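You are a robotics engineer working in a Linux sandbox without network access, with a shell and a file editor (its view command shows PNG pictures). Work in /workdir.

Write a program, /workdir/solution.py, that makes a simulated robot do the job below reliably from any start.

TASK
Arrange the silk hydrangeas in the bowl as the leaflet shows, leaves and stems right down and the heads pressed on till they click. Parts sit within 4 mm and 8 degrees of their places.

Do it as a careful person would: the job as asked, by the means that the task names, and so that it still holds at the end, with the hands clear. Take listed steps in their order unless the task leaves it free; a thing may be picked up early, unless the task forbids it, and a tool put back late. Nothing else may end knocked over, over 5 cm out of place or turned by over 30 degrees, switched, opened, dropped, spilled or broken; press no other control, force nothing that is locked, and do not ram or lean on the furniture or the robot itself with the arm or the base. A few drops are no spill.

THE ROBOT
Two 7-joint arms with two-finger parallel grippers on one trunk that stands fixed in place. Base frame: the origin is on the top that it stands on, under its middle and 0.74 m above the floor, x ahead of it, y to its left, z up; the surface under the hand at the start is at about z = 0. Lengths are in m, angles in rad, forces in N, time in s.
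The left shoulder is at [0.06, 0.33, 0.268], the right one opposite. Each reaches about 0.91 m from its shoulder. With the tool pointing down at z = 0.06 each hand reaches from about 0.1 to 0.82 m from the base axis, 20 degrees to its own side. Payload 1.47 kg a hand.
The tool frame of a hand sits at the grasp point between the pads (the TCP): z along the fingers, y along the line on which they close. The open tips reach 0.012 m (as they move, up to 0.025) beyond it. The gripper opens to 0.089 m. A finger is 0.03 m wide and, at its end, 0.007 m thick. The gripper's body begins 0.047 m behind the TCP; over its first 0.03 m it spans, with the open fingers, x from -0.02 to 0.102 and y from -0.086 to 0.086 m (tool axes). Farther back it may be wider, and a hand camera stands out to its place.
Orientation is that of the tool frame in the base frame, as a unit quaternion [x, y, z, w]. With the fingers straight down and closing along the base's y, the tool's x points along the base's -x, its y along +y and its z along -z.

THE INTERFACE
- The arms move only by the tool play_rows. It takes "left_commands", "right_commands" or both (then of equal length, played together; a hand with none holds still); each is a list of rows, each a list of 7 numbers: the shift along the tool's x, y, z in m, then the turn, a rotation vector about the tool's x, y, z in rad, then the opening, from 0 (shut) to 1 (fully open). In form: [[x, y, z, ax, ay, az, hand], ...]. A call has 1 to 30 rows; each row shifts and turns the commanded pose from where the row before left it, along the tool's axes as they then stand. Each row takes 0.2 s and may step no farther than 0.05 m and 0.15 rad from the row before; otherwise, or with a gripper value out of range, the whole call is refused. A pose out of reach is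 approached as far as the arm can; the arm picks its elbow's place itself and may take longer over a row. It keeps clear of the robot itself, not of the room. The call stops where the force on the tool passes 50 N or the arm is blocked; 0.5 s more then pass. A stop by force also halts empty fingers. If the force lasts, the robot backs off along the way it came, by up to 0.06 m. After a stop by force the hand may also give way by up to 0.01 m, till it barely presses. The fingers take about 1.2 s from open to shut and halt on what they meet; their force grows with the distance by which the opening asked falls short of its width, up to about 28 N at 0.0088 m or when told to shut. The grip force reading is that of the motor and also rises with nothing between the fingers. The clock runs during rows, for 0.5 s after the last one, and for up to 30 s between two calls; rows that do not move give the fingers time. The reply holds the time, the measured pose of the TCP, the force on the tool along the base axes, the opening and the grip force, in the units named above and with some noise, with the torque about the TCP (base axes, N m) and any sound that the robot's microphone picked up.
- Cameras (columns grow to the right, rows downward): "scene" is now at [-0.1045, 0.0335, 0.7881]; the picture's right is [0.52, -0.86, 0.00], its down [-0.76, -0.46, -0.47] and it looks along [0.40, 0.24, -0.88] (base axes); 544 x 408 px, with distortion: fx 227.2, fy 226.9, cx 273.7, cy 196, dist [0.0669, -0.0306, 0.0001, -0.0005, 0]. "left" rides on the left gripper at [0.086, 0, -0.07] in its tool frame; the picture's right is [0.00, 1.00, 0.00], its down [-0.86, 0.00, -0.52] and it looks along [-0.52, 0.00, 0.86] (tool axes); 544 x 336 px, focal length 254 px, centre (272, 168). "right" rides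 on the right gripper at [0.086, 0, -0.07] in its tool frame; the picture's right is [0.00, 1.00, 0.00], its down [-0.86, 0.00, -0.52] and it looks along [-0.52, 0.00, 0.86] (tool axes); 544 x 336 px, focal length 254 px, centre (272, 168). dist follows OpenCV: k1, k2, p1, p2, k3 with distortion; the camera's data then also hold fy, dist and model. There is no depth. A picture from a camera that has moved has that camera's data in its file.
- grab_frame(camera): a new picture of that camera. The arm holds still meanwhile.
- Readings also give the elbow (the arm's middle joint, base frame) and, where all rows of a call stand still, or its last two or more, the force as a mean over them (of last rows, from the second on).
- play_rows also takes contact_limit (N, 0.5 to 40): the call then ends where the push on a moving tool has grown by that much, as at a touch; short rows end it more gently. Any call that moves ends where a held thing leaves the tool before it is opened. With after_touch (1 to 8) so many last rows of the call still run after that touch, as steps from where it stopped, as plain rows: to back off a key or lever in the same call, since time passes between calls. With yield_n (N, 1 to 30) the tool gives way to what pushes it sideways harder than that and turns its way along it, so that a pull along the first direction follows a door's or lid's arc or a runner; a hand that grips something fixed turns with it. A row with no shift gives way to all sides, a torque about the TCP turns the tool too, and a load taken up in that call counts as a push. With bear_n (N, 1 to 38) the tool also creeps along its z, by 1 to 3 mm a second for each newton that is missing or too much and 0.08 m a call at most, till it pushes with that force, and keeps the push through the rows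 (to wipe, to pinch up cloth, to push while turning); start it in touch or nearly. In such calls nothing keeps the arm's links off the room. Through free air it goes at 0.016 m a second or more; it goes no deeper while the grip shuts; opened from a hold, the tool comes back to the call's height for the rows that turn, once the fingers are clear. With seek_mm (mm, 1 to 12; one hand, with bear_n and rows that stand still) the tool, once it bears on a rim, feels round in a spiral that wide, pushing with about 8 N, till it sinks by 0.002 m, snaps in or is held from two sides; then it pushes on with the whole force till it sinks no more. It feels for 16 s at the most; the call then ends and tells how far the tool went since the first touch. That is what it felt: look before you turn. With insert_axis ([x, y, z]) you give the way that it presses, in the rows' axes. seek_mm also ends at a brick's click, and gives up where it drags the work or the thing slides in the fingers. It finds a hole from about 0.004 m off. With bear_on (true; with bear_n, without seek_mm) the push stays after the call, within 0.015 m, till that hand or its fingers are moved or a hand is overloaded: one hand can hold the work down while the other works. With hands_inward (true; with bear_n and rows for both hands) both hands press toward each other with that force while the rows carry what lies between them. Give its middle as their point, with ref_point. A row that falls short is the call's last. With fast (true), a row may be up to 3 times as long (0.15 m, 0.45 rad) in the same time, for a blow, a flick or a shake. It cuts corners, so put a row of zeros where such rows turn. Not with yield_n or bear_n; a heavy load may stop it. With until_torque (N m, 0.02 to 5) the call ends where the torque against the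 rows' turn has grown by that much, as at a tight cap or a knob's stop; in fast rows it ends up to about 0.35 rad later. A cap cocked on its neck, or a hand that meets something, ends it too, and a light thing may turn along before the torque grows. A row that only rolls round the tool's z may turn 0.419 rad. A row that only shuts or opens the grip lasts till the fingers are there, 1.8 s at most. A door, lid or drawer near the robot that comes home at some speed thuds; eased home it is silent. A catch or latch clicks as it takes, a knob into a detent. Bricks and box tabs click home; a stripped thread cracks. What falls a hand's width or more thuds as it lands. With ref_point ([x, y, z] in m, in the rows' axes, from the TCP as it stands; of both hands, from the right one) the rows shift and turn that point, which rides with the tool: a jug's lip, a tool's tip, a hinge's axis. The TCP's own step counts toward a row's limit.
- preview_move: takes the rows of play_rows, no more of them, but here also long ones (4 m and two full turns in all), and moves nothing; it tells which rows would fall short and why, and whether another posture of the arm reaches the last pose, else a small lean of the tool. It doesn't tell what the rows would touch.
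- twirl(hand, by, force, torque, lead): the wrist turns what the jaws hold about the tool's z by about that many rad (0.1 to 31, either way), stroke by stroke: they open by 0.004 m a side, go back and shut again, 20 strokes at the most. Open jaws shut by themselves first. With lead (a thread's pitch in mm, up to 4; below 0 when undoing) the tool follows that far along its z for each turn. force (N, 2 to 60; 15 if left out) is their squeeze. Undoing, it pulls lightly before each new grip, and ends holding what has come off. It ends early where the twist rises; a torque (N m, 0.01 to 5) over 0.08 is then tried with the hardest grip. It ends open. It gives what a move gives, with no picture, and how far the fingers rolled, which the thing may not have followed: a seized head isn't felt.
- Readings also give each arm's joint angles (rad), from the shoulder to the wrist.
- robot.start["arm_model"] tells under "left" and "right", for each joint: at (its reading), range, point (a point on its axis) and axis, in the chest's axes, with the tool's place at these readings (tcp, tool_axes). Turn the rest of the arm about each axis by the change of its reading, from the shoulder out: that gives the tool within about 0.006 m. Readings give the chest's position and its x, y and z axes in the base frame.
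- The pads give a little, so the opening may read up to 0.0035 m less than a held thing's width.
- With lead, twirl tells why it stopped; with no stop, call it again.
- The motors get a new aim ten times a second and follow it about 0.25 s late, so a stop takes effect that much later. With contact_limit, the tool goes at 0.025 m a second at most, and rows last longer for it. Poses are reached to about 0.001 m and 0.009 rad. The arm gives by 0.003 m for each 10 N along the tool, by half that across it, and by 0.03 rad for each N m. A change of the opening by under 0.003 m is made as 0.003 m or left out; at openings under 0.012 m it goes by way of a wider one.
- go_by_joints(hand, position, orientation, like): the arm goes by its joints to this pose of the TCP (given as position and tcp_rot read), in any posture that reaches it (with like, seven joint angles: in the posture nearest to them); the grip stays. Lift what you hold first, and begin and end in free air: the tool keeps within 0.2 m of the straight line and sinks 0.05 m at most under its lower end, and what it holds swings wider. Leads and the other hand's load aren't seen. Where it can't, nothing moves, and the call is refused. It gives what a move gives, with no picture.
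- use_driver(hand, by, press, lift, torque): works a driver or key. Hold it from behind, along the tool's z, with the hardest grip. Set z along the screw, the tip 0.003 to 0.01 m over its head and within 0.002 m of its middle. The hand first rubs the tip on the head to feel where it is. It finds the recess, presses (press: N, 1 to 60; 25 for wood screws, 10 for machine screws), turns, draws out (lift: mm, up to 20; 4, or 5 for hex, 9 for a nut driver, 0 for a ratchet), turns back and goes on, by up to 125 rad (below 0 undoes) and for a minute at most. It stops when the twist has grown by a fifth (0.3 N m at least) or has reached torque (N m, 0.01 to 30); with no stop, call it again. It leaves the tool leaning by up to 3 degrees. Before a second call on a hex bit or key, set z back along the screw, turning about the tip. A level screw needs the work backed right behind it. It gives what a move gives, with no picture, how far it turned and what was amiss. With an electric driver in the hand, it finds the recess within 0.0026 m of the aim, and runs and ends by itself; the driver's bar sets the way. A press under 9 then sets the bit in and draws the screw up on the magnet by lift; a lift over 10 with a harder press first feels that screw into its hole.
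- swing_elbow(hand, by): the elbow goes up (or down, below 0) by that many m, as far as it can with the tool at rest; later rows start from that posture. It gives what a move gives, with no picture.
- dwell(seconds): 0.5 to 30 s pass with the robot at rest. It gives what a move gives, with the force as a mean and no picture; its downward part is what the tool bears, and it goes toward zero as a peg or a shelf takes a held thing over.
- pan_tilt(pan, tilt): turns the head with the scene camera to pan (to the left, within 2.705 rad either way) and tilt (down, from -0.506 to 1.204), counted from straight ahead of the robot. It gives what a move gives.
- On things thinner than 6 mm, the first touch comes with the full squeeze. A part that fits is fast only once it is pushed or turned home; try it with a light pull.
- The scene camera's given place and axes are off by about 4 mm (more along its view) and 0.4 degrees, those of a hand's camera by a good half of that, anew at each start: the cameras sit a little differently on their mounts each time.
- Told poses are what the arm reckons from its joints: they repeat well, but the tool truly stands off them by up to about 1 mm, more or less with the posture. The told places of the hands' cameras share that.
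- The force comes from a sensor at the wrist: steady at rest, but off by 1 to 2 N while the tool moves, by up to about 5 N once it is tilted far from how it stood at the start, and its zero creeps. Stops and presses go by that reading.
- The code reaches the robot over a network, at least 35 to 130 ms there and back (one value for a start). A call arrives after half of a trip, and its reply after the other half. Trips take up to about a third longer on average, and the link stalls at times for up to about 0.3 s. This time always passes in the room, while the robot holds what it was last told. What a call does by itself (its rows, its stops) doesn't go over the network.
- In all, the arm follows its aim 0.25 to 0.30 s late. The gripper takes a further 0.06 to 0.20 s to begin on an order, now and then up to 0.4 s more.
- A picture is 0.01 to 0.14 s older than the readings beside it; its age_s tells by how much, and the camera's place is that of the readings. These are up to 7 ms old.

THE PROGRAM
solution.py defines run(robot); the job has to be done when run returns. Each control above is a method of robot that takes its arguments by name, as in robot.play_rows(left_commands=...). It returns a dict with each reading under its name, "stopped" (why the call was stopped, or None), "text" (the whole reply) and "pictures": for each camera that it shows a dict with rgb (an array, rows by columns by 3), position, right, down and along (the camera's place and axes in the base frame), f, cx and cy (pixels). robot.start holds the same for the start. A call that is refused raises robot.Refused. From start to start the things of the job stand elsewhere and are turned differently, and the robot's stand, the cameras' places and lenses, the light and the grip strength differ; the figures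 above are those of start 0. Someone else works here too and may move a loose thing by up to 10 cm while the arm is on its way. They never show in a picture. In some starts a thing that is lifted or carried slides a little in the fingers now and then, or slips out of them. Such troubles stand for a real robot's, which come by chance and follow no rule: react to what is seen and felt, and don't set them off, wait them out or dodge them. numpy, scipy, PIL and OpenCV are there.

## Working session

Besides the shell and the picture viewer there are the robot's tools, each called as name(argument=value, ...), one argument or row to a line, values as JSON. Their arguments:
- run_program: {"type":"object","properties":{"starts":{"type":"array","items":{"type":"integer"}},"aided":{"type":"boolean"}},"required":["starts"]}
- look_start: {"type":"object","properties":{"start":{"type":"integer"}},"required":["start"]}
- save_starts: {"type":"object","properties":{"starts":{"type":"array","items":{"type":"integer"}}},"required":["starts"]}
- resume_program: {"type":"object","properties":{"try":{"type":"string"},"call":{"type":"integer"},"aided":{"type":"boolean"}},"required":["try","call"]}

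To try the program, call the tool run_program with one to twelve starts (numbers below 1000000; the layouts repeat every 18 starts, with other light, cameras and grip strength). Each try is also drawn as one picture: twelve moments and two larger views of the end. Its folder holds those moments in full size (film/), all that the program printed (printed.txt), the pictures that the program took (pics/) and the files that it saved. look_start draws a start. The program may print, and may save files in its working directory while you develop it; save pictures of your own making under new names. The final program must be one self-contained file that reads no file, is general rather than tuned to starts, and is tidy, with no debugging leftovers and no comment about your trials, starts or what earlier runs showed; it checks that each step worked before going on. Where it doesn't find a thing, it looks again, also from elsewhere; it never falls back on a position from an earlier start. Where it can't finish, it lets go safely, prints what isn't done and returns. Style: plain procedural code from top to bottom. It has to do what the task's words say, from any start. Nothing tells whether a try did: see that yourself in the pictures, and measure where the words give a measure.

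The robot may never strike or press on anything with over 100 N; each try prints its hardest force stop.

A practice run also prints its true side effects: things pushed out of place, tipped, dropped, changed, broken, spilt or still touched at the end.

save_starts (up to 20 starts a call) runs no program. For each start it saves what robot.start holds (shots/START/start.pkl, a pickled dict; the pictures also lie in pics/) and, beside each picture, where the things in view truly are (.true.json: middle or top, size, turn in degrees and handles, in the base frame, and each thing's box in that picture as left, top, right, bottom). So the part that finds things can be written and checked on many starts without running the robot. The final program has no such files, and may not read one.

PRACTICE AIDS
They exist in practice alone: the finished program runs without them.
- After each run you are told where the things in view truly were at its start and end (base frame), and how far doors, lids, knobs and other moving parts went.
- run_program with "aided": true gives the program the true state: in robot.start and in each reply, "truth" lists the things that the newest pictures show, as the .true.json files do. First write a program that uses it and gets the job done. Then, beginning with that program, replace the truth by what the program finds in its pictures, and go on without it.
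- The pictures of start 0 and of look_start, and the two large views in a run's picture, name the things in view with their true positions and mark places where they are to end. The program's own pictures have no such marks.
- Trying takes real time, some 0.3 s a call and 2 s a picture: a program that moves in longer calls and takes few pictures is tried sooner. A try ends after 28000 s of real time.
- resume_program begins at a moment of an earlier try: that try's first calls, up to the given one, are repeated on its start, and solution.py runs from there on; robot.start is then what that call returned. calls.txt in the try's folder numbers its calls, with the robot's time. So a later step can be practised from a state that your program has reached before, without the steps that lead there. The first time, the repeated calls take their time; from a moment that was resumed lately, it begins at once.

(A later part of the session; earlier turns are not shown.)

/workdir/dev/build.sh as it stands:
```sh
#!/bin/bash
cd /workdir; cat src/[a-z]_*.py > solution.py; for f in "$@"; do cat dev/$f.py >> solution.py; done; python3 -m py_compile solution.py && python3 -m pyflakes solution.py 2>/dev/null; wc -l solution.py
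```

run_program(
  starts=[39,50,52,55,56,57,68,70,73,74,75,86],
  aided=true,
)

```text
start 39: the program ran to its end; ended at 1430 s after 971 calls; force stops 0; side effects: none; picture: runs/031_start39/film.png
truly, at the start (base frame, m): hydrangea leaf middle [0.373, 0.032, 0.038], turned -180.0 degrees; hydrangea leaf middle [0.373, -0.032, 0.038], turned -180.0 degrees; hydrangea leaf middle [0.373, -0.096, 0.038], turned -180.0 degrees; hydrangea leaf middle [0.261, 0.032, 0.038], turned -180.0 degrees; hydrangea leaf middle [0.261, -0.032, 0.038], turned -180.0 degrees; hydrangea leaf middle [0.261, -0.096, 0.038], turned -180.0 degrees; long stem middle [0.402, 0.098, 0.07], turned -90.0 degrees; short stem middle [0.222, 0.098, 0.052], turned -90.0 degrees; short stem middle [0.252, 0.098, 0.052], turned -90.0 degrees; short stem middle [0.282, 0.098, 0.052], turned -90.0 degrees; short stem middle [0.312, 0.098, 0.052], turned -90.0 degrees; short stem middle [0.342, 0.098, 0.052], turned -90.0 degrees; short stem middle [0.372, 0.098, 0.052], turned -90.0 degrees; pink hydrangea head middle [0.322, 0.583, 0.049], turned -90.0 degrees; white hydrangea head middle [0.242, 0.663, 0.049], turned -90.0 degrees; blue hydrangea head middle [0.402, 0.583, 0.049], turned -90.0 degrees
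truly, at the end (base frame, m): hydrangea leaf middle [0.399, 0.229, 0.074], turned -30.0 degrees; hydrangea leaf middle [0.297, 0.406, 0.074], turned 90.0 degrees; hydrangea leaf middle [0.399, 0.347, 0.074], turned 30.0 degrees; hydrangea leaf middle [0.195, 0.347, 0.074], turned 150.0 degrees; hydrangea leaf middle [0.195, 0.229, 0.074], turned -150.0 degrees; hydrangea leaf middle [0.297, 0.171, 0.074], turned -90.0 degrees; long stem middle [0.297, 0.288, 0.099], turned -90.0 degrees; short stem middle [0.267, 0.34, 0.081], turned -30.0 degrees; short stem middle [0.327, 0.237, 0.081], turned -119.0 degrees; short stem middle [0.267, 0.236, 0.081], turned -61.0 degrees; short stem middle [0.357, 0.288, 0.081], turned -150.0 degrees; short stem middle [0.237, 0.288, 0.081], turned -30.0 degrees; pink hydrangea head middle [0.298, 0.288, 0.165], turned -90.0 degrees; white hydrangea head middle [0.327, 0.34, 0.129], turned 10.0 degrees; blue hydrangea head middle [0.357, 0.289, 0.129], turned -175.0 degrees; white hydrangea head middle [0.327, 0.237, 0.129], turned -1.0 degrees
The arrangement is complete.

start 50: the program ran to its end; ended at 1492 s after 1020 calls; force stops 0; side effects: none; picture: runs/031_start50/film.png
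truly, at the start (base frame, m): hydrangea leaf middle [0.373, 0.032, 0.038], turned 180.0 degrees; hydrangea leaf middle [0.373, -0.032, 0.038], turned 180.0 degrees; hydrangea leaf middle [0.373, -0.096, 0.038], turned 180.0 degrees; hydrangea leaf middle [0.261, 0.032, 0.038], turned 180.0 degrees; hydrangea leaf middle [0.261, -0.032, 0.038], turned 180.0 degrees; hydrangea leaf middle [0.261, -0.096, 0.038], turned 180.0 degrees; long stem middle [0.402, 0.098, 0.07], turned -90.0 degrees; short stem middle [0.222, 0.098, 0.052], turned -90.0 degrees; short stem middle [0.252, 0.098, 0.052], turned -90.0 degrees; short stem middle [0.282, 0.098, 0.052], turned -90.0 degrees; short stem middle [0.312, 0.098, 0.052], turned -90.0 degrees; short stem middle [0.342, 0.098, 0.052], turned -90.0 degrees; short stem middle [0.372, 0.098, 0.052], turned -90.0 degrees; pink hydrangea head middle [0.322, 0.583, 0.049], turned -90.0 degrees; white hydrangea head middle [0.242, 0.663, 0.049], turned -90.0 degrees; blue hydrangea head middle [0.402, 0.583, 0.049], turned -90.0 degrees
truly, at the end (base frame, m): hydrangea leaf middle [0.399, 0.23, 0.074], turned -30.0 degrees; hydrangea leaf middle [0.298, 0.406, 0.074], turned 90.0 degrees; hydrangea leaf middle [0.399, 0.347, 0.074], turned 30.0 degrees; hydrangea leaf middle [0.195, 0.231, 0.074], turned -150.0 degrees; hydrangea leaf middle [0.196, 0.348, 0.074], turned 150.0 degrees; hydrangea leaf middle [0.296, 0.171, 0.074], turned -90.0 degrees; long stem middle [0.297, 0.289, 0.099], turned -91.0 degrees; short stem middle [0.356, 0.288, 0.081], turned -30.0 degrees; short stem middle [0.326, 0.236, 0.081], turned -119.0 degrees; short stem middle [0.266, 0.237, 0.081], turned -61.0 degrees; short stem middle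 [0.327, 0.34, 0.081], turned -91.0 degrees; short stem middle [0.237, 0.289, 0.081], turned 149.0 degrees; pink hydrangea head middle [0.297, 0.289, 0.165], turned -92.0 degrees; white hydrangea head middle [0.237, 0.289, 0.129], turned -84.0 degrees; blue hydrangea head middle [0.356, 0.288, 0.129], turned 10.0 degrees; white hydrangea head middle [0.327, 0.236, 0.129], turned 1.0 degrees
The arrangement is complete.

start 52: the program ran to its end; ended at 1414 s after 984 calls; force stops 0; side effects: none; picture: runs/031_start52/film.png
truly, at the start (base frame, m): hydrangea leaf middle [0.373, 0.032, 0.038], turned -180.0 degrees; hydrangea leaf middle [0.373, -0.032, 0.038], turned -180.0 degrees; hydrangea leaf middle [0.373, -0.096, 0.038], turned -180.0 degrees; hydrangea leaf middle [0.261, 0.032, 0.038], turned -180.0 degrees; hydrangea leaf middle [0.261, -0.032, 0.038], turned -180.0 degrees; hydrangea leaf middle [0.261, -0.096, 0.038], turned -180.0 degrees; long stem middle [0.402, 0.098, 0.07], turned -90.0 degrees; short stem middle [0.222, 0.098, 0.052], turned -90.0 degrees; short stem middle [0.252, 0.098, 0.052], turned -90.0 degrees; short stem middle [0.282, 0.098, 0.052], turned -90.0 degrees; short stem middle [0.312, 0.098, 0.052], turned -90.0 degrees; short stem middle [0.342, 0.098, 0.052], turned -90.0 degrees; short stem middle [0.372, 0.098, 0.052], turned -90.0 degrees; pink hydrangea head middle [0.322, 0.583, 0.049], turned -90.0 degrees; white hydrangea head middle [0.242, 0.663, 0.049], turned -90.0 degrees; blue hydrangea head middle [0.402, 0.583, 0.049], turned -90.0 degrees
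truly, at the end (base frame, m): hydrangea leaf middle [0.398, 0.229, 0.074], turned -30.0 degrees; hydrangea leaf middle [0.297, 0.406, 0.074], turned 90.0 degrees; hydrangea leaf middle [0.399, 0.346, 0.074], turned 30.0 degrees; hydrangea leaf middle [0.195, 0.347, 0.074], turned 150.0 degrees; hydrangea leaf middle [0.195, 0.23, 0.074], turned -150.0 degrees; hydrangea leaf middle [0.297, 0.171, 0.074], turned -90.0 degrees; long stem middle [0.298, 0.288, 0.099], turned -90.0 degrees; short stem middle [0.326, 0.236, 0.081], turned -31.0 degrees; short stem middle [0.357, 0.288, 0.081], turned -31.0 degrees; short stem middle [0.267, 0.236, 0.081], turned -119.0 degrees; short stem middle [0.237, 0.288, 0.081], turned -123.0 degrees; short stem middle [0.266, 0.34, 0.081], turned -90.0 degrees; pink hydrangea head middle [0.299, 0.288, 0.165], turned -84.0 degrees; white hydrangea head middle [0.327, 0.34, 0.129], turned 98.0 degrees; blue hydrangea head middle [0.266, 0.34, 0.129], turned 104.0 degrees; white hydrangea head middle [0.326, 0.236, 0.129], turned -33.0 degrees
The arrangement is complete.

start 55: the program ran to its end; ended at 1515 s after 1034 calls; force stops 0; side effects: none; picture: runs/031_start55/film.png
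truly, at the start (base frame, m): hydrangea leaf middle [0.373, 0.032, 0.038], turned -180.0 degrees; hydrangea leaf middle [0.373, -0.032, 0.038], turned -180.0 degrees; hydrangea leaf middle [0.373, -0.096, 0.038], turned -180.0 degrees; hydrangea leaf middle [0.261, 0.032, 0.038], turned -180.0 degrees; hydrangea leaf middle [0.261, -0.032, 0.038], turned -180.0 degrees; hydrangea leaf middle [0.261, -0.096, 0.038], turned -180.0 degrees; long stem middle [0.402, 0.098, 0.07], turned -90.0 degrees; short stem middle [0.312, 0.098, 0.052], turned -90.0 degrees; short stem middle [0.342, 0.098, 0.052], turned -90.0 degrees; short stem middle [0.372, 0.098, 0.052], turned -90.0 degrees; pink hydrangea head middle [0.322, 0.583, 0.049], turned -90.0 degrees; blue hydrangea head middle [0.402, 0.583, 0.049], turned -90.0 degrees; white hydrangea head middle [0.322, 0.663, 0.049], turned -90.0 degrees; white hydrangea head middle [0.322, 0.503, 0.049], turned -90.0 degrees; flower bowl middle [0.297, 0.288, 0.046], turned -90.0 degrees; leaflet middle [0.627, 0.356, 0.133], turned -90.0 degrees
truly, at the end (base frame, m): hydrangea leaf middle [0.399, 0.23, 0.074], turned -30.0 degrees; hydrangea leaf middle [0.297, 0.406, 0.074], turned 90.0 degrees; hydrangea leaf middle [0.399, 0.347, 0.074], turned 30.0 degrees; hydrangea leaf middle [0.195, 0.23, 0.074], turned -150.0 degrees; hydrangea leaf middle [0.195, 0.347, 0.074], turned 150.0 degrees; hydrangea leaf middle [0.297, 0.171, 0.074], turned -90.0 degrees; long stem middle [0.297, 0.288, 0.099], turned -90.0 degrees; short stem middle [0.267, 0.341, 0.081], turned -104.0 degrees; short stem middle [0.327, 0.237, 0.081], turned -59.0 degrees; short stem middle [0.267, 0.237, 0.081], turned -62.0 degrees; short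 stem middle [0.237, 0.288, 0.081], turned -150.0 degrees; short stem middle [0.357, 0.288, 0.081], turned -45.0 degrees; pink hydrangea head middle [0.296, 0.288, 0.165], turned -86.0 degrees; white hydrangea head middle [0.327, 0.237, 0.129], turned 79.0 degrees; blue hydrangea head middle [0.267, 0.237, 0.129], turned 72.0 degrees; white hydrangea head middle [0.237, 0.288, 0.129], turned -90.0 degrees
The arrangement is complete.

start 56: the program ran to its end; ended at 1352 s after 916 calls; force stops 0; side effects: none; picture: runs/031_start56/film.png
truly, at the start (base frame, m): hydrangea leaf middle [0.373, 0.032, 0.038], turned 180.0 degrees; hydrangea leaf middle [0.373, -0.032, 0.038], turned 180.0 degrees; hydrangea leaf middle [0.373, -0.096, 0.038], turned 180.0 degrees; hydrangea leaf middle [0.261, 0.032, 0.038], turned 180.0 degrees; hydrangea leaf middle [0.261, -0.032, 0.038], turned 180.0 degrees; hydrangea leaf middle [0.261, -0.096, 0.038], turned 180.0 degrees; long stem middle [0.402, 0.098, 0.07], turned -90.0 degrees; short stem middle [0.312, 0.098, 0.052], turned -90.0 degrees; short stem middle [0.342, 0.098, 0.052], turned -90.0 degrees; short stem middle [0.372, 0.098, 0.052], turned -90.0 degrees; pink hydrangea head middle [0.322, 0.583, 0.049], turned -90.0 degrees; blue hydrangea head middle [0.402, 0.583, 0.049], turned -90.0 degrees; white hydrangea head middle [0.322, 0.663, 0.049], turned -90.0 degrees; white hydrangea head middle [0.322, 0.503, 0.049], turned -90.0 degrees; blue hydrangea head middle [0.242, 0.583, 0.049], turned -90.0 degrees; leaflet middle [0.63, 0.348, 0.133], turned -90.0 degrees
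truly, at the end (base frame, m): hydrangea leaf middle [0.398, 0.231, 0.074], turned -30.0 degrees; hydrangea leaf middle [0.296, 0.407, 0.074], turned 90.0 degrees; hydrangea leaf middle [0.398, 0.349, 0.074], turned 30.0 degrees; hydrangea leaf middle [0.194, 0.347, 0.074], turned 150.0 degrees; hydrangea leaf middle [0.195, 0.23, 0.074], turned -150.0 degrees; hydrangea leaf middle [0.297, 0.172, 0.074], turned -90.0 degrees; long stem middle [0.296, 0.289, 0.099], turned -90.0 degrees; short stem middle [0.266, 0.341, 0.081], turned -89.0 degrees; short stem middle [0.326, 0.341, 0.081], turned -90.0 degrees; short stem middle [0.326, 0.238, 0.081], turned -61.0 degrees; short stem middle [0.267, 0.237, 0.081], turned -61.0 degrees; short stem middle [0.356, 0.29, 0.081], turned -30.0 degrees; short stem middle [0.236, 0.288, 0.081], turned -44.0 degrees; pink hydrangea head middle [0.296, 0.29, 0.165], turned -89.0 degrees; white hydrangea head middle [0.236, 0.289, 0.129], turned -91.0 degrees; blue hydrangea head middle [0.356, 0.29, 0.129], turned -177.0 degrees
The arrangement is complete.

start 57: the program ran to its end; ended at 1198 s after 848 calls; force stops 0; side effects: hy head1 on the floor; picture: runs/031_start57/film.png
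truly, at the start (base frame, m): hydrangea leaf middle [0.373, 0.032, 0.038], turned 180.0 degrees; hydrangea leaf middle [0.373, -0.032, 0.038], turned 180.0 degrees; hydrangea leaf middle [0.373, -0.096, 0.038], turned 180.0 degrees; hydrangea leaf middle [0.261, 0.032, 0.038], turned 180.0 degrees; hydrangea leaf middle [0.261, -0.032, 0.038], turned 180.0 degrees; hydrangea leaf middle [0.261, -0.096, 0.038], turned 180.0 degrees; long stem middle [0.402, 0.098, 0.07], turned -90.0 degrees; short stem middle [0.312, 0.098, 0.052], turned -90.0 degrees; short stem middle [0.342, 0.098, 0.052], turned -90.0 degrees; short stem middle [0.372, 0.098, 0.052], turned -90.0 degrees; pink hydrangea head middle [0.322, 0.583, 0.049], turned -90.0 degrees; blue hydrangea head middle [0.402, 0.583, 0.049], turned -90.0 degrees; white hydrangea head middle [0.322, 0.663, 0.049], turned -90.0 degrees; white hydrangea head middle [0.322, 0.503, 0.049], turned -90.0 degrees; flower bowl middle [0.297, 0.288, 0.046], turned -90.0 degrees; leaflet middle [0.628, 0.334, 0.133], turned -89.0 degrees
truly, at the end (base frame, m): hydrangea leaf middle [0.399, 0.229, 0.074], turned -30.0 degrees; hydrangea leaf middle [0.196, 0.229, 0.074], turned -150.0 degrees; hydrangea leaf middle [0.399, 0.347, 0.074], turned 30.0 degrees; hydrangea leaf middle [0.297, 0.405, 0.074], turned 90.0 degrees; hydrangea leaf middle [0.195, 0.347, 0.074], turned 150.0 degrees; hydrangea leaf middle [0.298, 0.17, 0.074], turned -90.0 degrees; long stem middle [0.297, 0.288, 0.099], turned -90.0 degrees; short stem middle [0.358, 0.288, 0.081], turned -150.0 degrees; short stem middle [0.327, 0.34, 0.081], turned -89.0 degrees; short stem middle [0.327, 0.236, 0.081], turned -59.0 degrees; short stem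 middle [0.267, 0.236, 0.081], turned -61.0 degrees; short stem middle [0.237, 0.288, 0.081], turned -30.0 degrees; short stem middle [0.267, 0.34, 0.081], turned -89.0 degrees; pink hydrangea head middle [0.297, 0.288, 0.165], turned -84.0 degrees; blue hydrangea head middle [0.267, 0.34, 0.129], turned 76.0 degrees; white hydrangea head middle [0.327, 0.34, 0.129], turned -155.0 degrees
The arrangement is complete.

start 68: the program ran to its end; ended at 1240 s after 855 calls; force stops 0; side effects: none; picture: runs/031_start68/film.png
truly, at the start (base frame, m): hydrangea leaf middle [0.373, 0.032, 0.038], turned -180.0 degrees; hydrangea leaf middle [0.373, -0.032, 0.038], turned -180.0 degrees; hydrangea leaf middle [0.373, -0.096, 0.038], turned -180.0 degrees; hydrangea leaf middle [0.261, 0.032, 0.038], turned -180.0 degrees; hydrangea leaf middle [0.261, -0.032, 0.038], turned -180.0 degrees; hydrangea leaf middle [0.261, -0.096, 0.038], turned -180.0 degrees; long stem middle [0.402, 0.098, 0.07], turned -90.0 degrees; short stem middle [0.222, 0.098, 0.052], turned -90.0 degrees; short stem middle [0.252, 0.098, 0.052], turned -90.0 degrees; short stem middle [0.282, 0.098, 0.052], turned -90.0 degrees; short stem middle [0.312, 0.098, 0.052], turned -90.0 degrees; short stem middle [0.342, 0.098, 0.052], turned -90.0 degrees; short stem middle [0.372, 0.098, 0.052], turned -90.0 degrees; pink hydrangea head middle [0.322, 0.583, 0.049], turned -90.0 degrees; blue hydrangea head middle [0.402, 0.583, 0.049], turned -90.0 degrees; white hydrangea head middle [0.322, 0.663, 0.049], turned -90.0 degrees
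truly, at the end (base frame, m): hydrangea leaf middle [0.399, 0.23, 0.074], turned -30.0 degrees; hydrangea leaf middle [0.297, 0.406, 0.074], turned 90.0 degrees; hydrangea leaf middle [0.297, 0.17, 0.074], turned -90.0 degrees; hydrangea leaf middle [0.195, 0.346, 0.074], turned 150.0 degrees; hydrangea leaf middle [0.195, 0.229, 0.074], turned -150.0 degrees; hydrangea leaf middle [0.398, 0.347, 0.074], turned 30.0 degrees; long stem middle [0.297, 0.288, 0.099], turned -90.0 degrees; short stem middle [0.357, 0.288, 0.081], turned -150.0 degrees; short stem middle [0.236, 0.288, 0.081], turned -44.0 degrees; short stem middle [0.327, 0.237, 0.081], turned -119.0 degrees; short stem middle [0.267, 0.236, 0.081], turned -61.0 degrees; short stem middle [0.267, 0.34, 0.081], turned -104.0 degrees; pink hydrangea head middle [0.297, 0.288, 0.165], turned -97.0 degrees; white hydrangea head middle [0.327, 0.341, 0.129], turned -36.0 degrees; blue hydrangea head middle [0.267, 0.236, 0.129], turned 116.0 degrees; white hydrangea head middle [0.327, 0.237, 0.129], turned -26.0 degrees
The arrangement is complete.

start 70: the program ran to its end; ended at 1281 s after 886 calls; force stops 0; side effects: hy head1 on the floor; picture: runs/031_start70/film.png
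truly, at the start (base frame, m): hydrangea leaf middle [0.373, 0.032, 0.038], turned -180.0 degrees; hydrangea leaf middle [0.373, -0.032, 0.038], turned -180.0 degrees; hydrangea leaf middle [0.373, -0.096, 0.038], turned -180.0 degrees; hydrangea leaf middle [0.261, 0.032, 0.038], turned -180.0 degrees; hydrangea leaf middle [0.261, -0.032, 0.038], turned -180.0 degrees; hydrangea leaf middle [0.261, -0.096, 0.038], turned -180.0 degrees; long stem middle [0.402, 0.098, 0.07], turned -90.0 degrees; short stem middle [0.312, 0.098, 0.052], turned -90.0 degrees; short stem middle [0.342, 0.098, 0.052], turned -90.0 degrees; short stem middle [0.372, 0.098, 0.052], turned -90.0 degrees; pink hydrangea head middle [0.322, 0.583, 0.049], turned -90.0 degrees; blue hydrangea head middle [0.402, 0.583, 0.049], turned -90.0 degrees; white hydrangea head middle [0.322, 0.663, 0.049], turned -90.0 degrees; white hydrangea head middle [0.322, 0.503, 0.049], turned -90.0 degrees; flower bowl middle [0.297, 0.288, 0.046], turned -90.0 degrees; flower work board middle [0.357, 0.288, 0.019], turned -90.0 degrees
truly, at the end (base frame, m): hydrangea leaf middle [0.399, 0.23, 0.074], turned -30.0 degrees; hydrangea leaf middle [0.297, 0.406, 0.074], turned 90.0 degrees; hydrangea leaf middle [0.398, 0.347, 0.074], turned 30.0 degrees; hydrangea leaf middle [0.195, 0.229, 0.074], turned -150.0 degrees; hydrangea leaf middle [0.195, 0.347, 0.074], turned 150.0 degrees; hydrangea leaf middle [0.296, 0.171, 0.074], turned -90.0 degrees; long stem middle [0.297, 0.288, 0.099], turned -90.0 degrees; short stem middle [0.326, 0.34, 0.081], turned -90.0 degrees; short stem middle [0.267, 0.341, 0.081], turned -105.0 degrees; short stem middle [0.327, 0.236, 0.081], turned -119.0 degrees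; short stem middle [0.267, 0.237, 0.081], turned -61.0 degrees; short stem middle [0.236, 0.288, 0.081], turned -30.0 degrees; short stem middle [0.357, 0.288, 0.081], turned -150.0 degrees; pink hydrangea head middle [0.297, 0.288, 0.165], turned -89.0 degrees; blue hydrangea head middle [0.267, 0.237, 0.129], turned 67.0 degrees; white hydrangea head middle [0.326, 0.34, 0.129], turned 20.0 degrees
The arrangement is complete.

start 73: the program ran to its end; ended at 1360 s after 950 calls; force stops 0; side effects: none; picture: runs/031_start73/film.png
truly, at the start (base frame, m): hydrangea leaf middle [0.373, 0.032, 0.038], turned 180.0 degrees; hydrangea leaf middle [0.373, -0.032, 0.038], turned 180.0 degrees; hydrangea leaf middle [0.373, -0.096, 0.038], turned 180.0 degrees; hydrangea leaf middle [0.261, 0.032, 0.038], turned 180.0 degrees; hydrangea leaf middle [0.261, -0.032, 0.038], turned 180.0 degrees; hydrangea leaf middle [0.261, -0.096, 0.038], turned 180.0 degrees; long stem middle [0.402, 0.098, 0.07], turned -90.0 degrees; short stem middle [0.222, 0.098, 0.052], turned -90.0 degrees; short stem middle [0.312, 0.098, 0.052], turned -90.0 degrees; short stem middle [0.342, 0.098, 0.052], turned -90.0 degrees; short stem middle [0.372, 0.098, 0.052], turned -90.0 degrees; pink hydrangea head middle [0.322, 0.583, 0.049], turned -90.0 degrees; white hydrangea head middle [0.242, 0.663, 0.049], turned -90.0 degrees; blue hydrangea head middle [0.402, 0.583, 0.049], turned -90.0 degrees; white hydrangea head middle [0.322, 0.663, 0.049], turned -90.0 degrees; blue hydrangea head middle [0.242, 0.503, 0.049], turned -90.0 degrees
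truly, at the end (base frame, m): hydrangea leaf middle [0.195, 0.346, 0.074], turned 150.0 degrees; hydrangea leaf middle [0.297, 0.405, 0.074], turned 90.0 degrees; hydrangea leaf middle [0.399, 0.346, 0.074], turned 30.0 degrees; hydrangea leaf middle [0.195, 0.229, 0.074], turned -150.0 degrees; hydrangea leaf middle [0.297, 0.17, 0.074], turned -90.0 degrees; hydrangea leaf middle [0.399, 0.229, 0.074], turned -30.0 degrees; long stem middle [0.297, 0.288, 0.099], turned -90.0 degrees; short stem middle [0.357, 0.288, 0.081], turned 29.0 degrees; short stem middle [0.327, 0.236, 0.081], turned -58.0 degrees; short stem middle [0.267, 0.236, 0.081], turned -46.0 degrees; short stem middle [0.237, 0.288, 0.081], turned -135.0 degrees; pink hydrangea head middle [0.297, 0.287, 0.165], turned -90.0 degrees; white hydrangea head middle [0.237, 0.288, 0.129], turned -93.0 degrees; blue hydrangea head middle [0.357, 0.288, 0.129], turned 180.0 degrees; white hydrangea head middle [0.327, 0.236, 0.129], turned -33.0 degrees; blue hydrangea head middle [0.267, 0.34, 0.129], turned 134.0 degrees
The arrangement is complete.

start 74: the program ran to its end; ended at 1379 s after 975 calls; force stops 0; side effects: none; picture: runs/031_start74/film.png
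truly, at the start (base frame, m): hydrangea leaf middle [0.373, 0.032, 0.038], turned -180.0 degrees; hydrangea leaf middle [0.373, -0.032, 0.038], turned -180.0 degrees; hydrangea leaf middle [0.373, -0.096, 0.038], turned -180.0 degrees; hydrangea leaf middle [0.261, 0.032, 0.038], turned -180.0 degrees; hydrangea leaf middle [0.261, -0.032, 0.038], turned -180.0 degrees; hydrangea leaf middle [0.261, -0.096, 0.038], turned -180.0 degrees; long stem middle [0.402, 0.098, 0.07], turned -90.0 degrees; short stem middle [0.282, 0.098, 0.052], turned -90.0 degrees; short stem middle [0.312, 0.098, 0.052], turned -90.0 degrees; short stem middle [0.342, 0.098, 0.052], turned -90.0 degrees; short stem middle [0.372, 0.098, 0.052], turned -90.0 degrees; pink hydrangea head middle [0.322, 0.583, 0.049], turned -90.0 degrees; white hydrangea head middle [0.242, 0.663, 0.049], turned -90.0 degrees; blue hydrangea head middle [0.402, 0.583, 0.049], turned -90.0 degrees; white hydrangea head middle [0.322, 0.663, 0.049], turned -90.0 degrees; blue hydrangea head middle [0.242, 0.503, 0.049], turned -90.0 degrees
truly, at the end (base frame, m): hydrangea leaf middle [0.195, 0.231, 0.074], turned -150.0 degrees; hydrangea leaf middle [0.297, 0.407, 0.074], turned 90.0 degrees; hydrangea leaf middle [0.398, 0.23, 0.074], turned -30.0 degrees; hydrangea leaf middle [0.196, 0.349, 0.074], turned 150.0 degrees; hydrangea leaf middle [0.296, 0.171, 0.074], turned -90.0 degrees; hydrangea leaf middle [0.399, 0.347, 0.074], turned 30.0 degrees; long stem middle [0.297, 0.289, 0.099], turned -90.0 degrees; short stem middle [0.267, 0.342, 0.081], turned -68.0 degrees; short stem middle [0.357, 0.289, 0.081], turned -150.0 degrees; short stem middle [0.326, 0.236, 0.081], turned -119.0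 degrees; short stem middle [0.266, 0.237, 0.081], turned -60.0 degrees; short stem middle [0.237, 0.289, 0.081], turned -136.0 degrees; pink hydrangea head middle [0.298, 0.289, 0.165], turned -87.0 degrees; white hydrangea head middle [0.326, 0.237, 0.129], turned -166.0 degrees; blue hydrangea head middle [0.357, 0.289, 0.129], turned -8.0 degrees; white hydrangea head middle [0.327, 0.341, 0.129], turned 9.0 degrees
The arrangement is complete.

start 75: the program ran to its end; ended at 1470 s after 984 calls; force stops 0; side effects: none; picture: runs/031_start75/film.png
truly, at the start (base frame, m): hydrangea leaf middle [0.373, 0.032, 0.038], turned -180.0 degrees; hydrangea leaf middle [0.373, -0.032, 0.038], turned -180.0 degrees; hydrangea leaf middle [0.373, -0.096, 0.038], turned -180.0 degrees; hydrangea leaf middle [0.261, 0.032, 0.038], turned -180.0 degrees; hydrangea leaf middle [0.261, -0.032, 0.038], turned -180.0 degrees; hydrangea leaf middle [0.261, -0.096, 0.038], turned -180.0 degrees; long stem middle [0.402, 0.098, 0.07], turned -90.0 degrees; short stem middle [0.222, 0.098, 0.052], turned -90.0 degrees; short stem middle [0.252, 0.098, 0.052], turned -90.0 degrees; short stem middle [0.282, 0.098, 0.052], turned -90.0 degrees; short stem middle [0.312, 0.098, 0.052], turned -90.0 degrees; short stem middle [0.342, 0.098, 0.052], turned -90.0 degrees; short stem middle [0.372, 0.098, 0.052], turned -90.0 degrees; pink hydrangea head middle [0.322, 0.583, 0.049], turned -90.0 degrees; white hydrangea head middle [0.242, 0.663, 0.049], turned -90.0 degrees; blue hydrangea head middle [0.402, 0.583, 0.049], turned -90.0 degrees
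truly, at the end (base frame, m): hydrangea leaf middle [0.196, 0.227, 0.074], turned -149.0 degrees; hydrangea leaf middle [0.298, 0.17, 0.074], turned -89.0 degrees; hydrangea leaf middle [0.399, 0.23, 0.074], turned -29.0 degrees; hydrangea leaf middle [0.296, 0.405, 0.074], turned 91.0 degrees; hydrangea leaf middle [0.194, 0.345, 0.074], turned 151.0 degrees; hydrangea leaf middle [0.398, 0.347, 0.074], turned 31.0 degrees; long stem middle [0.296, 0.288, 0.099], turned -90.0 degrees; short stem middle [0.327, 0.339, 0.081], turned -90.0 degrees; short stem middle [0.327, 0.235, 0.081], turned -120.0 degrees; short stem middle [0.267, 0.235, 0.081], turned -59.0 degrees; short stem middle [0.237, 0.287, 0.081], turned -134.0 degrees; short stem middle [0.356, 0.288, 0.081], turned -29.0 degrees; pink hydrangea head middle [0.296, 0.289, 0.165], turned -90.0 degrees; white hydrangea head middle [0.237, 0.287, 0.129], turned -79.0 degrees; blue hydrangea head middle [0.267, 0.235, 0.129], turned -90.0 degrees; white hydrangea head middle [0.327, 0.235, 0.129], turned 53.0 degrees
The arrangement is complete.

start 86: the program ran to its end; ended at 1419 s after 1009 calls; force stops 0; side effects: none; picture: runs/031_start86/film.png
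truly, at the start (base frame, m): hydrangea leaf middle [0.373, 0.032, 0.038], turned -180.0 degrees; hydrangea leaf middle [0.373, -0.032, 0.038], turned -180.0 degrees; hydrangea leaf middle [0.373, -0.096, 0.038], turned -180.0 degrees; hydrangea leaf middle [0.261, 0.032, 0.038], turned -180.0 degrees; hydrangea leaf middle [0.261, -0.032, 0.038], turned -180.0 degrees; hydrangea leaf middle [0.261, -0.096, 0.038], turned -180.0 degrees; long stem middle [0.402, 0.098, 0.07], turned -90.0 degrees; short stem middle [0.222, 0.098, 0.052], turned -90.0 degrees; short stem middle [0.252, 0.098, 0.052], turned -90.0 degrees; short stem middle [0.282, 0.098, 0.052], turned -90.0 degrees; short stem middle [0.312, 0.098, 0.052], turned -90.0 degrees; short stem middle [0.342, 0.098, 0.052], turned -90.0 degrees; short stem middle [0.372, 0.098, 0.052], turned -90.0 degrees; pink hydrangea head middle [0.322, 0.583, 0.049], turned -90.0 degrees; blue hydrangea head middle [0.402, 0.583, 0.049], turned -90.0 degrees; white hydrangea head middle [0.322, 0.663, 0.049], turned -90.0 degrees
truly, at the end (base frame, m): hydrangea leaf middle [0.195, 0.346, 0.074], turned 150.0 degrees; hydrangea leaf middle [0.297, 0.405, 0.074], turned 90.0 degrees; hydrangea leaf middle [0.399, 0.229, 0.074], turned -30.0 degrees; hydrangea leaf middle [0.196, 0.228, 0.074], turned -150.0 degrees; hydrangea leaf middle [0.298, 0.17, 0.074], turned -90.0 degrees; hydrangea leaf middle [0.398, 0.347, 0.074], turned 30.0 degrees; long stem middle [0.297, 0.288, 0.099], turned -90.0 degrees; short stem middle [0.357, 0.288, 0.081], turned -150.0 degrees; short stem middle [0.327, 0.236, 0.081], turned -58.0 degrees; short stem middle [0.267, 0.235, 0.081], turned -61.0 degrees; short stem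 middle [0.267, 0.34, 0.081], turned -90.0 degrees; short stem middle [0.237, 0.288, 0.081], turned -45.0 degrees; pink hydrangea head middle [0.297, 0.288, 0.165], turned -90.0 degrees; white hydrangea head middle [0.326, 0.34, 0.129], turned 159.0 degrees; blue hydrangea head middle [0.267, 0.236, 0.129], turned 75.0 degrees; white hydrangea head middle [0.327, 0.236, 0.129], turned 129.0 degrees
The arrangement is complete.
```

```bash
cd /workdir; grep -c DROP runs/031_start*/out.txt | tr '\n' ' '; echo; cat runs/031_start*/out.txt | grep PRINT | cut -d' ' -f2- | sed -E 's/^ *[0-9.]+ //; s/(white|blue|pink) //' | sort | uniq -c | sort -rn; echo; grep -h SOCKET runs/031_start*/out.txt | grep ERR | cut -c1-140 | head -50; grep -h SOCKET runs/031_start*/out.txt | awk '{print $4}' | sort -n | head -5 | tr '\n' ' '
```

```text
runs/031_start39/out.txt:4 runs/031_start50/out.txt:6 runs/031_start52/out.txt:6 runs/031_start55/out.txt:5 runs/031_start56/out.txt:6 runs/031_start57/out.txt:4 runs/031_start68/out.txt:4 runs/031_start70/out.txt:4 runs/031_start73/out.txt:7 runs/031_start74/out.txt:6 runs/031_start75/out.txt:8 runs/031_start86/out.txt:6 
     66 PRINT Trying again: the head slipped out of the left hand.
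     12 PRINT The arrangement is complete.
      8 PRINT Trying again: the head was not gripped.
      6 PRINT Trying again: the head is hard to get at.
      4 PRINT Trying again: the leaf shifted in the fingers.
      3 PRINT Trying again: the head is no longer where it was.
      2 PRINT LOST head
      1 PRINT Trying again: the short stem shifted in the fingers.
      1 PRINT Trying again: the right hand cannot get there.
      1 PRINT Trying again: the head stopped 13 mm above its seat.
      1 PRINT Trying again: the head shifted in the right hand.
      1 PRINT Trying again: the bowl cannot be looked at.

 794.3    SOCKET v160 0.57 [-10.7   2.1   1.4   7.3  26.2   1.5] ERR [-0.1  0.7 -0.2] tilt 27.2/28
 900.2    SOCKET v175 0.60 [ 0.5 -0.1 -1.7  0.8 -1.4  0.8] ERR [0.8 0.  0.7] tilt 1.6/1
1192.0    SOCKET v232 0.72 [ 1.2  0.2  1.6  0.5 -0.3 -4.9] ERR [-0.2  0.8 -0.3] tilt 0.5/0
 650.0    SOCKET v139 0.47 [-1.6 -1.   4.9 -0.6  0.9 -1.3] ERR [ 1.3  0.6 -1.1] tilt 1.3/1
 711.2    SOCKET v149 0.47 [-1.6  0.4  0.2 -0.8  0.3 -0.6] ERR [ 0.4 -0.5 -1.1] tilt 1.9/1
1126.5    SOCKET v227 0.67 [-1.1 19.7 15.  52.9  3.8 -4.2] ERR [ 0.6  0.7 -1.4] tilt 53.0/53
1211.9    SOCKET v242 0.73 [ 1.  -1.1 -1.8 -2.5 -1.6  0.1] ERR [ 0.6 -0.4 -0.9] tilt 3.0/4
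 664.8    SOCKET v142 0.46 [ -6.5 -18.9  11.5 -51.4  16.7   2.3] ERR [-0.4 -0.6 -0.9] tilt 54.2/54
 740.3    SOCKET v156 0.47 [ 0.5  0.1 -0.1  0.7 -0.9 -3.7] ERR [-0.5  0.1  0.1] tilt 1.2/1
1238.3    SOCKET v243 0.74 [ 0.6 -2.5 -1.1 -4.5  0.1  1.4] ERR [ 0.7 -0.9 -0.9] tilt 4.5/6
1032.7    SOCKET v204 0.48 [-0.6  1.1 -1.5  1.7  0.6 -8.4] ERR [-0.9  0.1 -0. ] tilt 1.7/3
1451.0    SOCKET v276 0.79 [-0.7  0.5  0.   2.1  0.5  6.9] ERR [-0.2 -0.1 -0.5] tilt 2.2/2
 589.8    SOCKET v127 0.49 [ 1.  -0.   2.6  1.   0.1  2.1] ERR [ 0.9  1.  -0.5] tilt 0.9/1
 976.6    SOCKET v194 0.76 [-0.1 -1.1  0.7  0.   0.6 -2.1] ERR [ 2.1  0.2 -0.2] tilt 0.7/1
 692.4    SOCKET v147 0.42 [ 1.   1.3 -0.6  3.7 -1.6 -1.8] ERR [-1.5  0.3 -0.2] tilt 4.1/5
1025.7    SOCKET v224 0.76 [-0.6 -1.1 -0.8 -2.3  1.  -1.6] ERR [-0.7  1.5 -0.9] tilt 2.5/2
 701.1    SOCKET v147 0.59 [-0.3 -0.7 -0.1 -0.6  1.1 -3.2] ERR [ 0.1 -1.3 -0.2] tilt 1.2/3
1175.2    SOCKET v228 0.80 [-0.7 -1.7 -0.3  0.3 -0.  -1.7] ERR [ 0.5  0.5 -0.1] tilt 0.3/0
 646.2    SOCKET v138 0.45 [ 17.8 -15.2  13.9 -38.8 -46.5  -3.2] ERR [ 1.9 -0.5 -0.8] tilt 60.6/61
 722.6    SOCKET v152 0.45 [-0.2 -0.1 -2.9 -1.8 -1.7  1.5] ERR [ 2.1 -0.  -0.4] tilt 2.6/1
1214.8    SOCKET v254 0.75 [-1.3  0.7 -1.2  1.1  3.1  3.8] ERR [ 1.8 -0.   0.2] tilt 3.3/2
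 589.5    SOCKET v127 0.52 [ 1.4  0.2  1.7  1.8 -1.   3.4] ERR [-0.5  1.6  0.3] tilt 2.1/1
1016.4    SOCKET v200 0.79 [-0.   0.2  1.7  0.9  0.6 -0. ] ERR [ 0.   1.  -0.5] tilt 1.0/1
 885.7    SOCKET v184 0.50 [ 2.8  3.9 -0.5  7.9 -7.5 -2.1] ERR [ 0.8  0.3 -0.6] tilt 10.9/11
 993.6    SOCKET v205 0.82 [ 0.9 -0.4  3.2 -0.6  0.1  1.2] ERR [ 0.5 -0.1 -1.1] tilt 0.7/0
1103.3    SOCKET v226 0.73 [-15.4  -0.5   8.   -1.9  39.9  -1.8] ERR [-0.4  0.4 -0.9] tilt 40.1/41
1206.1    SOCKET v243 0.80 [ 1.7 -0.5 -0.8 -3.2 -1.3  2. ] ERR [ 0.7  0.8 -1.5] tilt 3.4/1
 606.1    SOCKET v127 0.49 [ 1.4  0.   2.2 -0.5 -1.3  0.8] ERR [-0.5 -0.1 -0.1] tilt 1.4/1
1403.6    SOCKET v259 0.80 [ 1.1  0.9 -3.9  1.2 -0.9  3.9] ERR [-0.7  0.7  0.1] tilt 1.6/2
 758.0    SOCKET v160 0.48 [ 15.    0.6   0.9   3.6 -34.5   0. ] ERR [ 0.  -0.9 -1.8] tilt 34.7/34
 839.0    SOCKET v175 0.48 [-0.  -1.8 -4.7 -3.5 -0.4  4.4] ERR [-0.7  0.4 -0.9] tilt 3.3/3
1358.6    SOCKET v270 0.76 [-4.8  1.  -0.1  2.4  9.   0.6] ERR [-0.5  0.9 -1. ] tilt 9.1/11
0.42 0.42 0.43 0.45 0.45 
```

```bash
cd /workdir; grep -H -B12 "cannot be looked at" runs/031_start*/out.txt | grep -v "seat " | cut -c10-260 | tail -14; echo; grep -H -B3 "was not gripped" runs/031_start*/out.txt | cut -c10-210 | head -44
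```

```text
start73/out.txt- 722.7    hold inspect v150 3 0.50 [-0.5 -0.8 -0.1 -1.1  1.2  0.1] ERR [ 0.1 -0.1 -0.4] tilt 88.6/86
start73/out.txt- 722.7 HANDOVER right
start73/out.txt- 731.2    hold hand_over v152 2 0.50 [-0.   2.5 -1.4  0.1 -0.   0. ] no truth
start73/out.txt- 736.2    close left True 51.7 27.2 [-1.1  1.1  0.3]
start73/out.txt- 746.2   REFUSED go_by_joints it found no way there; nothing moved
start73/out.txt- 746.2   swing right False [-112.7    0.1    1.5   -2.9    0.2 -179.9] []
start73/out.txt- 747.3   REFUSED go_by_joints it found no way there; nothing moved
start73/out.txt- 747.3   swing right False [-112.7    0.1    1.5   -2.9   -0.  -179.8] []
start73/out.txt- 752.8   REFUSED go_by_joints it found no way there; nothing moved
start73/out.txt- 752.8   swing right False [-526.1 -412.5 -107.4    1.3    0.4  180. ] []
start73/out.txt- 753.9   REFUSED go_by_joints it found no way there; nothing moved
start73/out.txt- 753.9   swing right False [-525.8 -412.  -107.5    1.3    0.4  180. ] []
start73/out.txt: 753.9 PRINT Trying again: the bowl cannot be looked at.

start39/out.txt- 634.4    refit pick_up v132 1 0.55 [-0.1 -0.3 -0.7 -0.   0.  -0. ] no truth
start39/out.txt- 634.4    refit pick_up v132 5 0.61 [ 0.  -0.  -0.3 -0.  -0.   0. ] no truth
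start39/out.txt- 639.3   play pick_up left False {'contact_limit': 5} [ -0.1  -0.6 -23.4  -0.1  -0.4   0.2] [-0.1 -0.4  0.7] []
start39/out.txt: 642.6 PRINT Trying again: the white head was not gripped.

start39/out.txt- 657.4    refit pick_up v137 1 0.45 [ 0.2 -0.1 -0.2 -0.  -0.  -0. ] no truth
start39/out.txt- 657.4    refit pick_up v137 5 0.57 [ 0.1 -0.  -0.2 -0.  -0.  -0. ] no truth
start39/out.txt- 662.3   play pick_up left False {'contact_limit': 5} [ -0.6   0.2 -24.3   0.1  -0.1  -0.4] [-0.1 -0.3  0.7] []
start39/out.txt: 665.6 PRINT Trying again: the white head was not gripped.

start52/out.txt- 763.4    refit pick_up v161 1 0.58 [-0.7 -0.9 -0.2  0.   0.  -0. ] no truth
start52/out.txt- 763.4    refit pick_up v161 5 0.47 [-0.3 -0.3 -0.2  0.  -0.  -0. ] no truth
start52/out.txt- 768.1   play pick_up left False {'contact_limit': 5} [  0.3   0.  -22.4   0.3   0.2  -0.2] [-1.7  0.1  1.8] []
start52/out.txt: 771.3 PRINT Trying again: the white head was not gripped.

start52/out.txt- 793.6    refit pick_up v166 1 0.58 [-0.3  1.6  0.2 -0.  -0.   0. ] no truth
start52/out.txt- 793.6    refit pick_up v166 5 0.56 [ 0.3  0.6 -0.3  0.  -0.  -0. ] no truth
start52/out.txt- 798.4   play pick_up left False {'contact_limit': 5} [ -0.4  -0.2 -22.4   0.2   0.1   0.2] [-0.4 -0.2 -0.3] []
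start52/out.txt: 801.6 PRINT Trying again: the white head was not gripped.

start55/out.txt- 624.4    refit pick_up v133 1 0.70 [-0.2 -0.1 -0.5 -0.   0.   0. ] no truth
start55/out.txt- 624.4    refit pick_up v133 5 0.84 [-0.  -0.  -0.1 -0.  -0.   0. ] no truth
start55/out.txt- 627.6   play pick_up left False {'contact_limit': 5} [  1.8  -0.9 -17.5   0.4   0.2  -0.3] [0.8 0.3 1.8] []
start55/out.txt: 630.9 PRINT Trying again: the white head was not gripped.

start55/out.txt- 820.0    refit pick_up v166 1 0.77 [ 0.   1.1 -1.1  0.  -0.  -0. ] ERR [-0.3  0.8 -2.2] tilt 131.3/122
start55/out.txt- 820.0    refit pick_up v166 5 0.72 [ 0.2  0.3 -0.5  0.   0.   0. ] ERR [ 0.7  0.7 -2.4] tilt 131.3/122
start55/out.txt- 824.9   play pick_up left False {'contact_limit': 5} [  1.6  -1.1 -23.7   0.   -0.1   0.2] [0.  0.5 0.7] []
start55/out.txt: 828.2 PRINT Trying again: the white head was not gripped.

start55/out.txt- 844.7    refit pick_up v171 1 0.72 [-0.2 -0.6 -0.4 -0.  -0.   0. ] ERR [ 1.2  1.  -2.5] tilt 131.3/122
start55/out.txt- 844.7    refit pick_up v171 5 0.72 [ 0.1 -0.1 -0.1  0.  -0.   0. ] ERR [ 0.9  0.4 -2.5] tilt 131.3/122
start55/out.txt- 849.7   play pick_up left False {'contact_limit': 5} [ -0.7   0.2 -23.3  -0.1   0.1  -0.2] [-1.7 -0.3  1.5] []
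start55/out.txt: 853.0 PRINT Trying again: the white head was not gripped.

start74/out.txt- 549.6    refit pick_up v124 1 0.59 [-0.1 -0.6 -0.  -0.  -0.   0. ] no truth
start74/out.txt- 549.6    refit pick_up v124 5 0.82 [-0.  -0.1 -0.   0.  -0.   0. ] no truth
start74/out.txt- 552.5   play pick_up left False {'contact_limit': 5} [  0.6   0.2 -18.6   0.1  -0.1   0.1] [-0.1 -0.2  0.9] []
start74/out.txt: 555.7 PRINT Trying again: the white head was not gripped.
```

```bash
cd /workdir; dev/build.sh; awk 'length>120' solution.py; rm -rf /tmp/src_032; cp -r src /tmp/src_032; cp solution.py /tmp/solution_final_032.py; grep -nE "open\(|pickle|truth|TODO|debug" solution.py; md5sum solution.py
```

```text
1637 solution.py
f88318f1e6d7a461ac302c24f31dec11  solution.py
```

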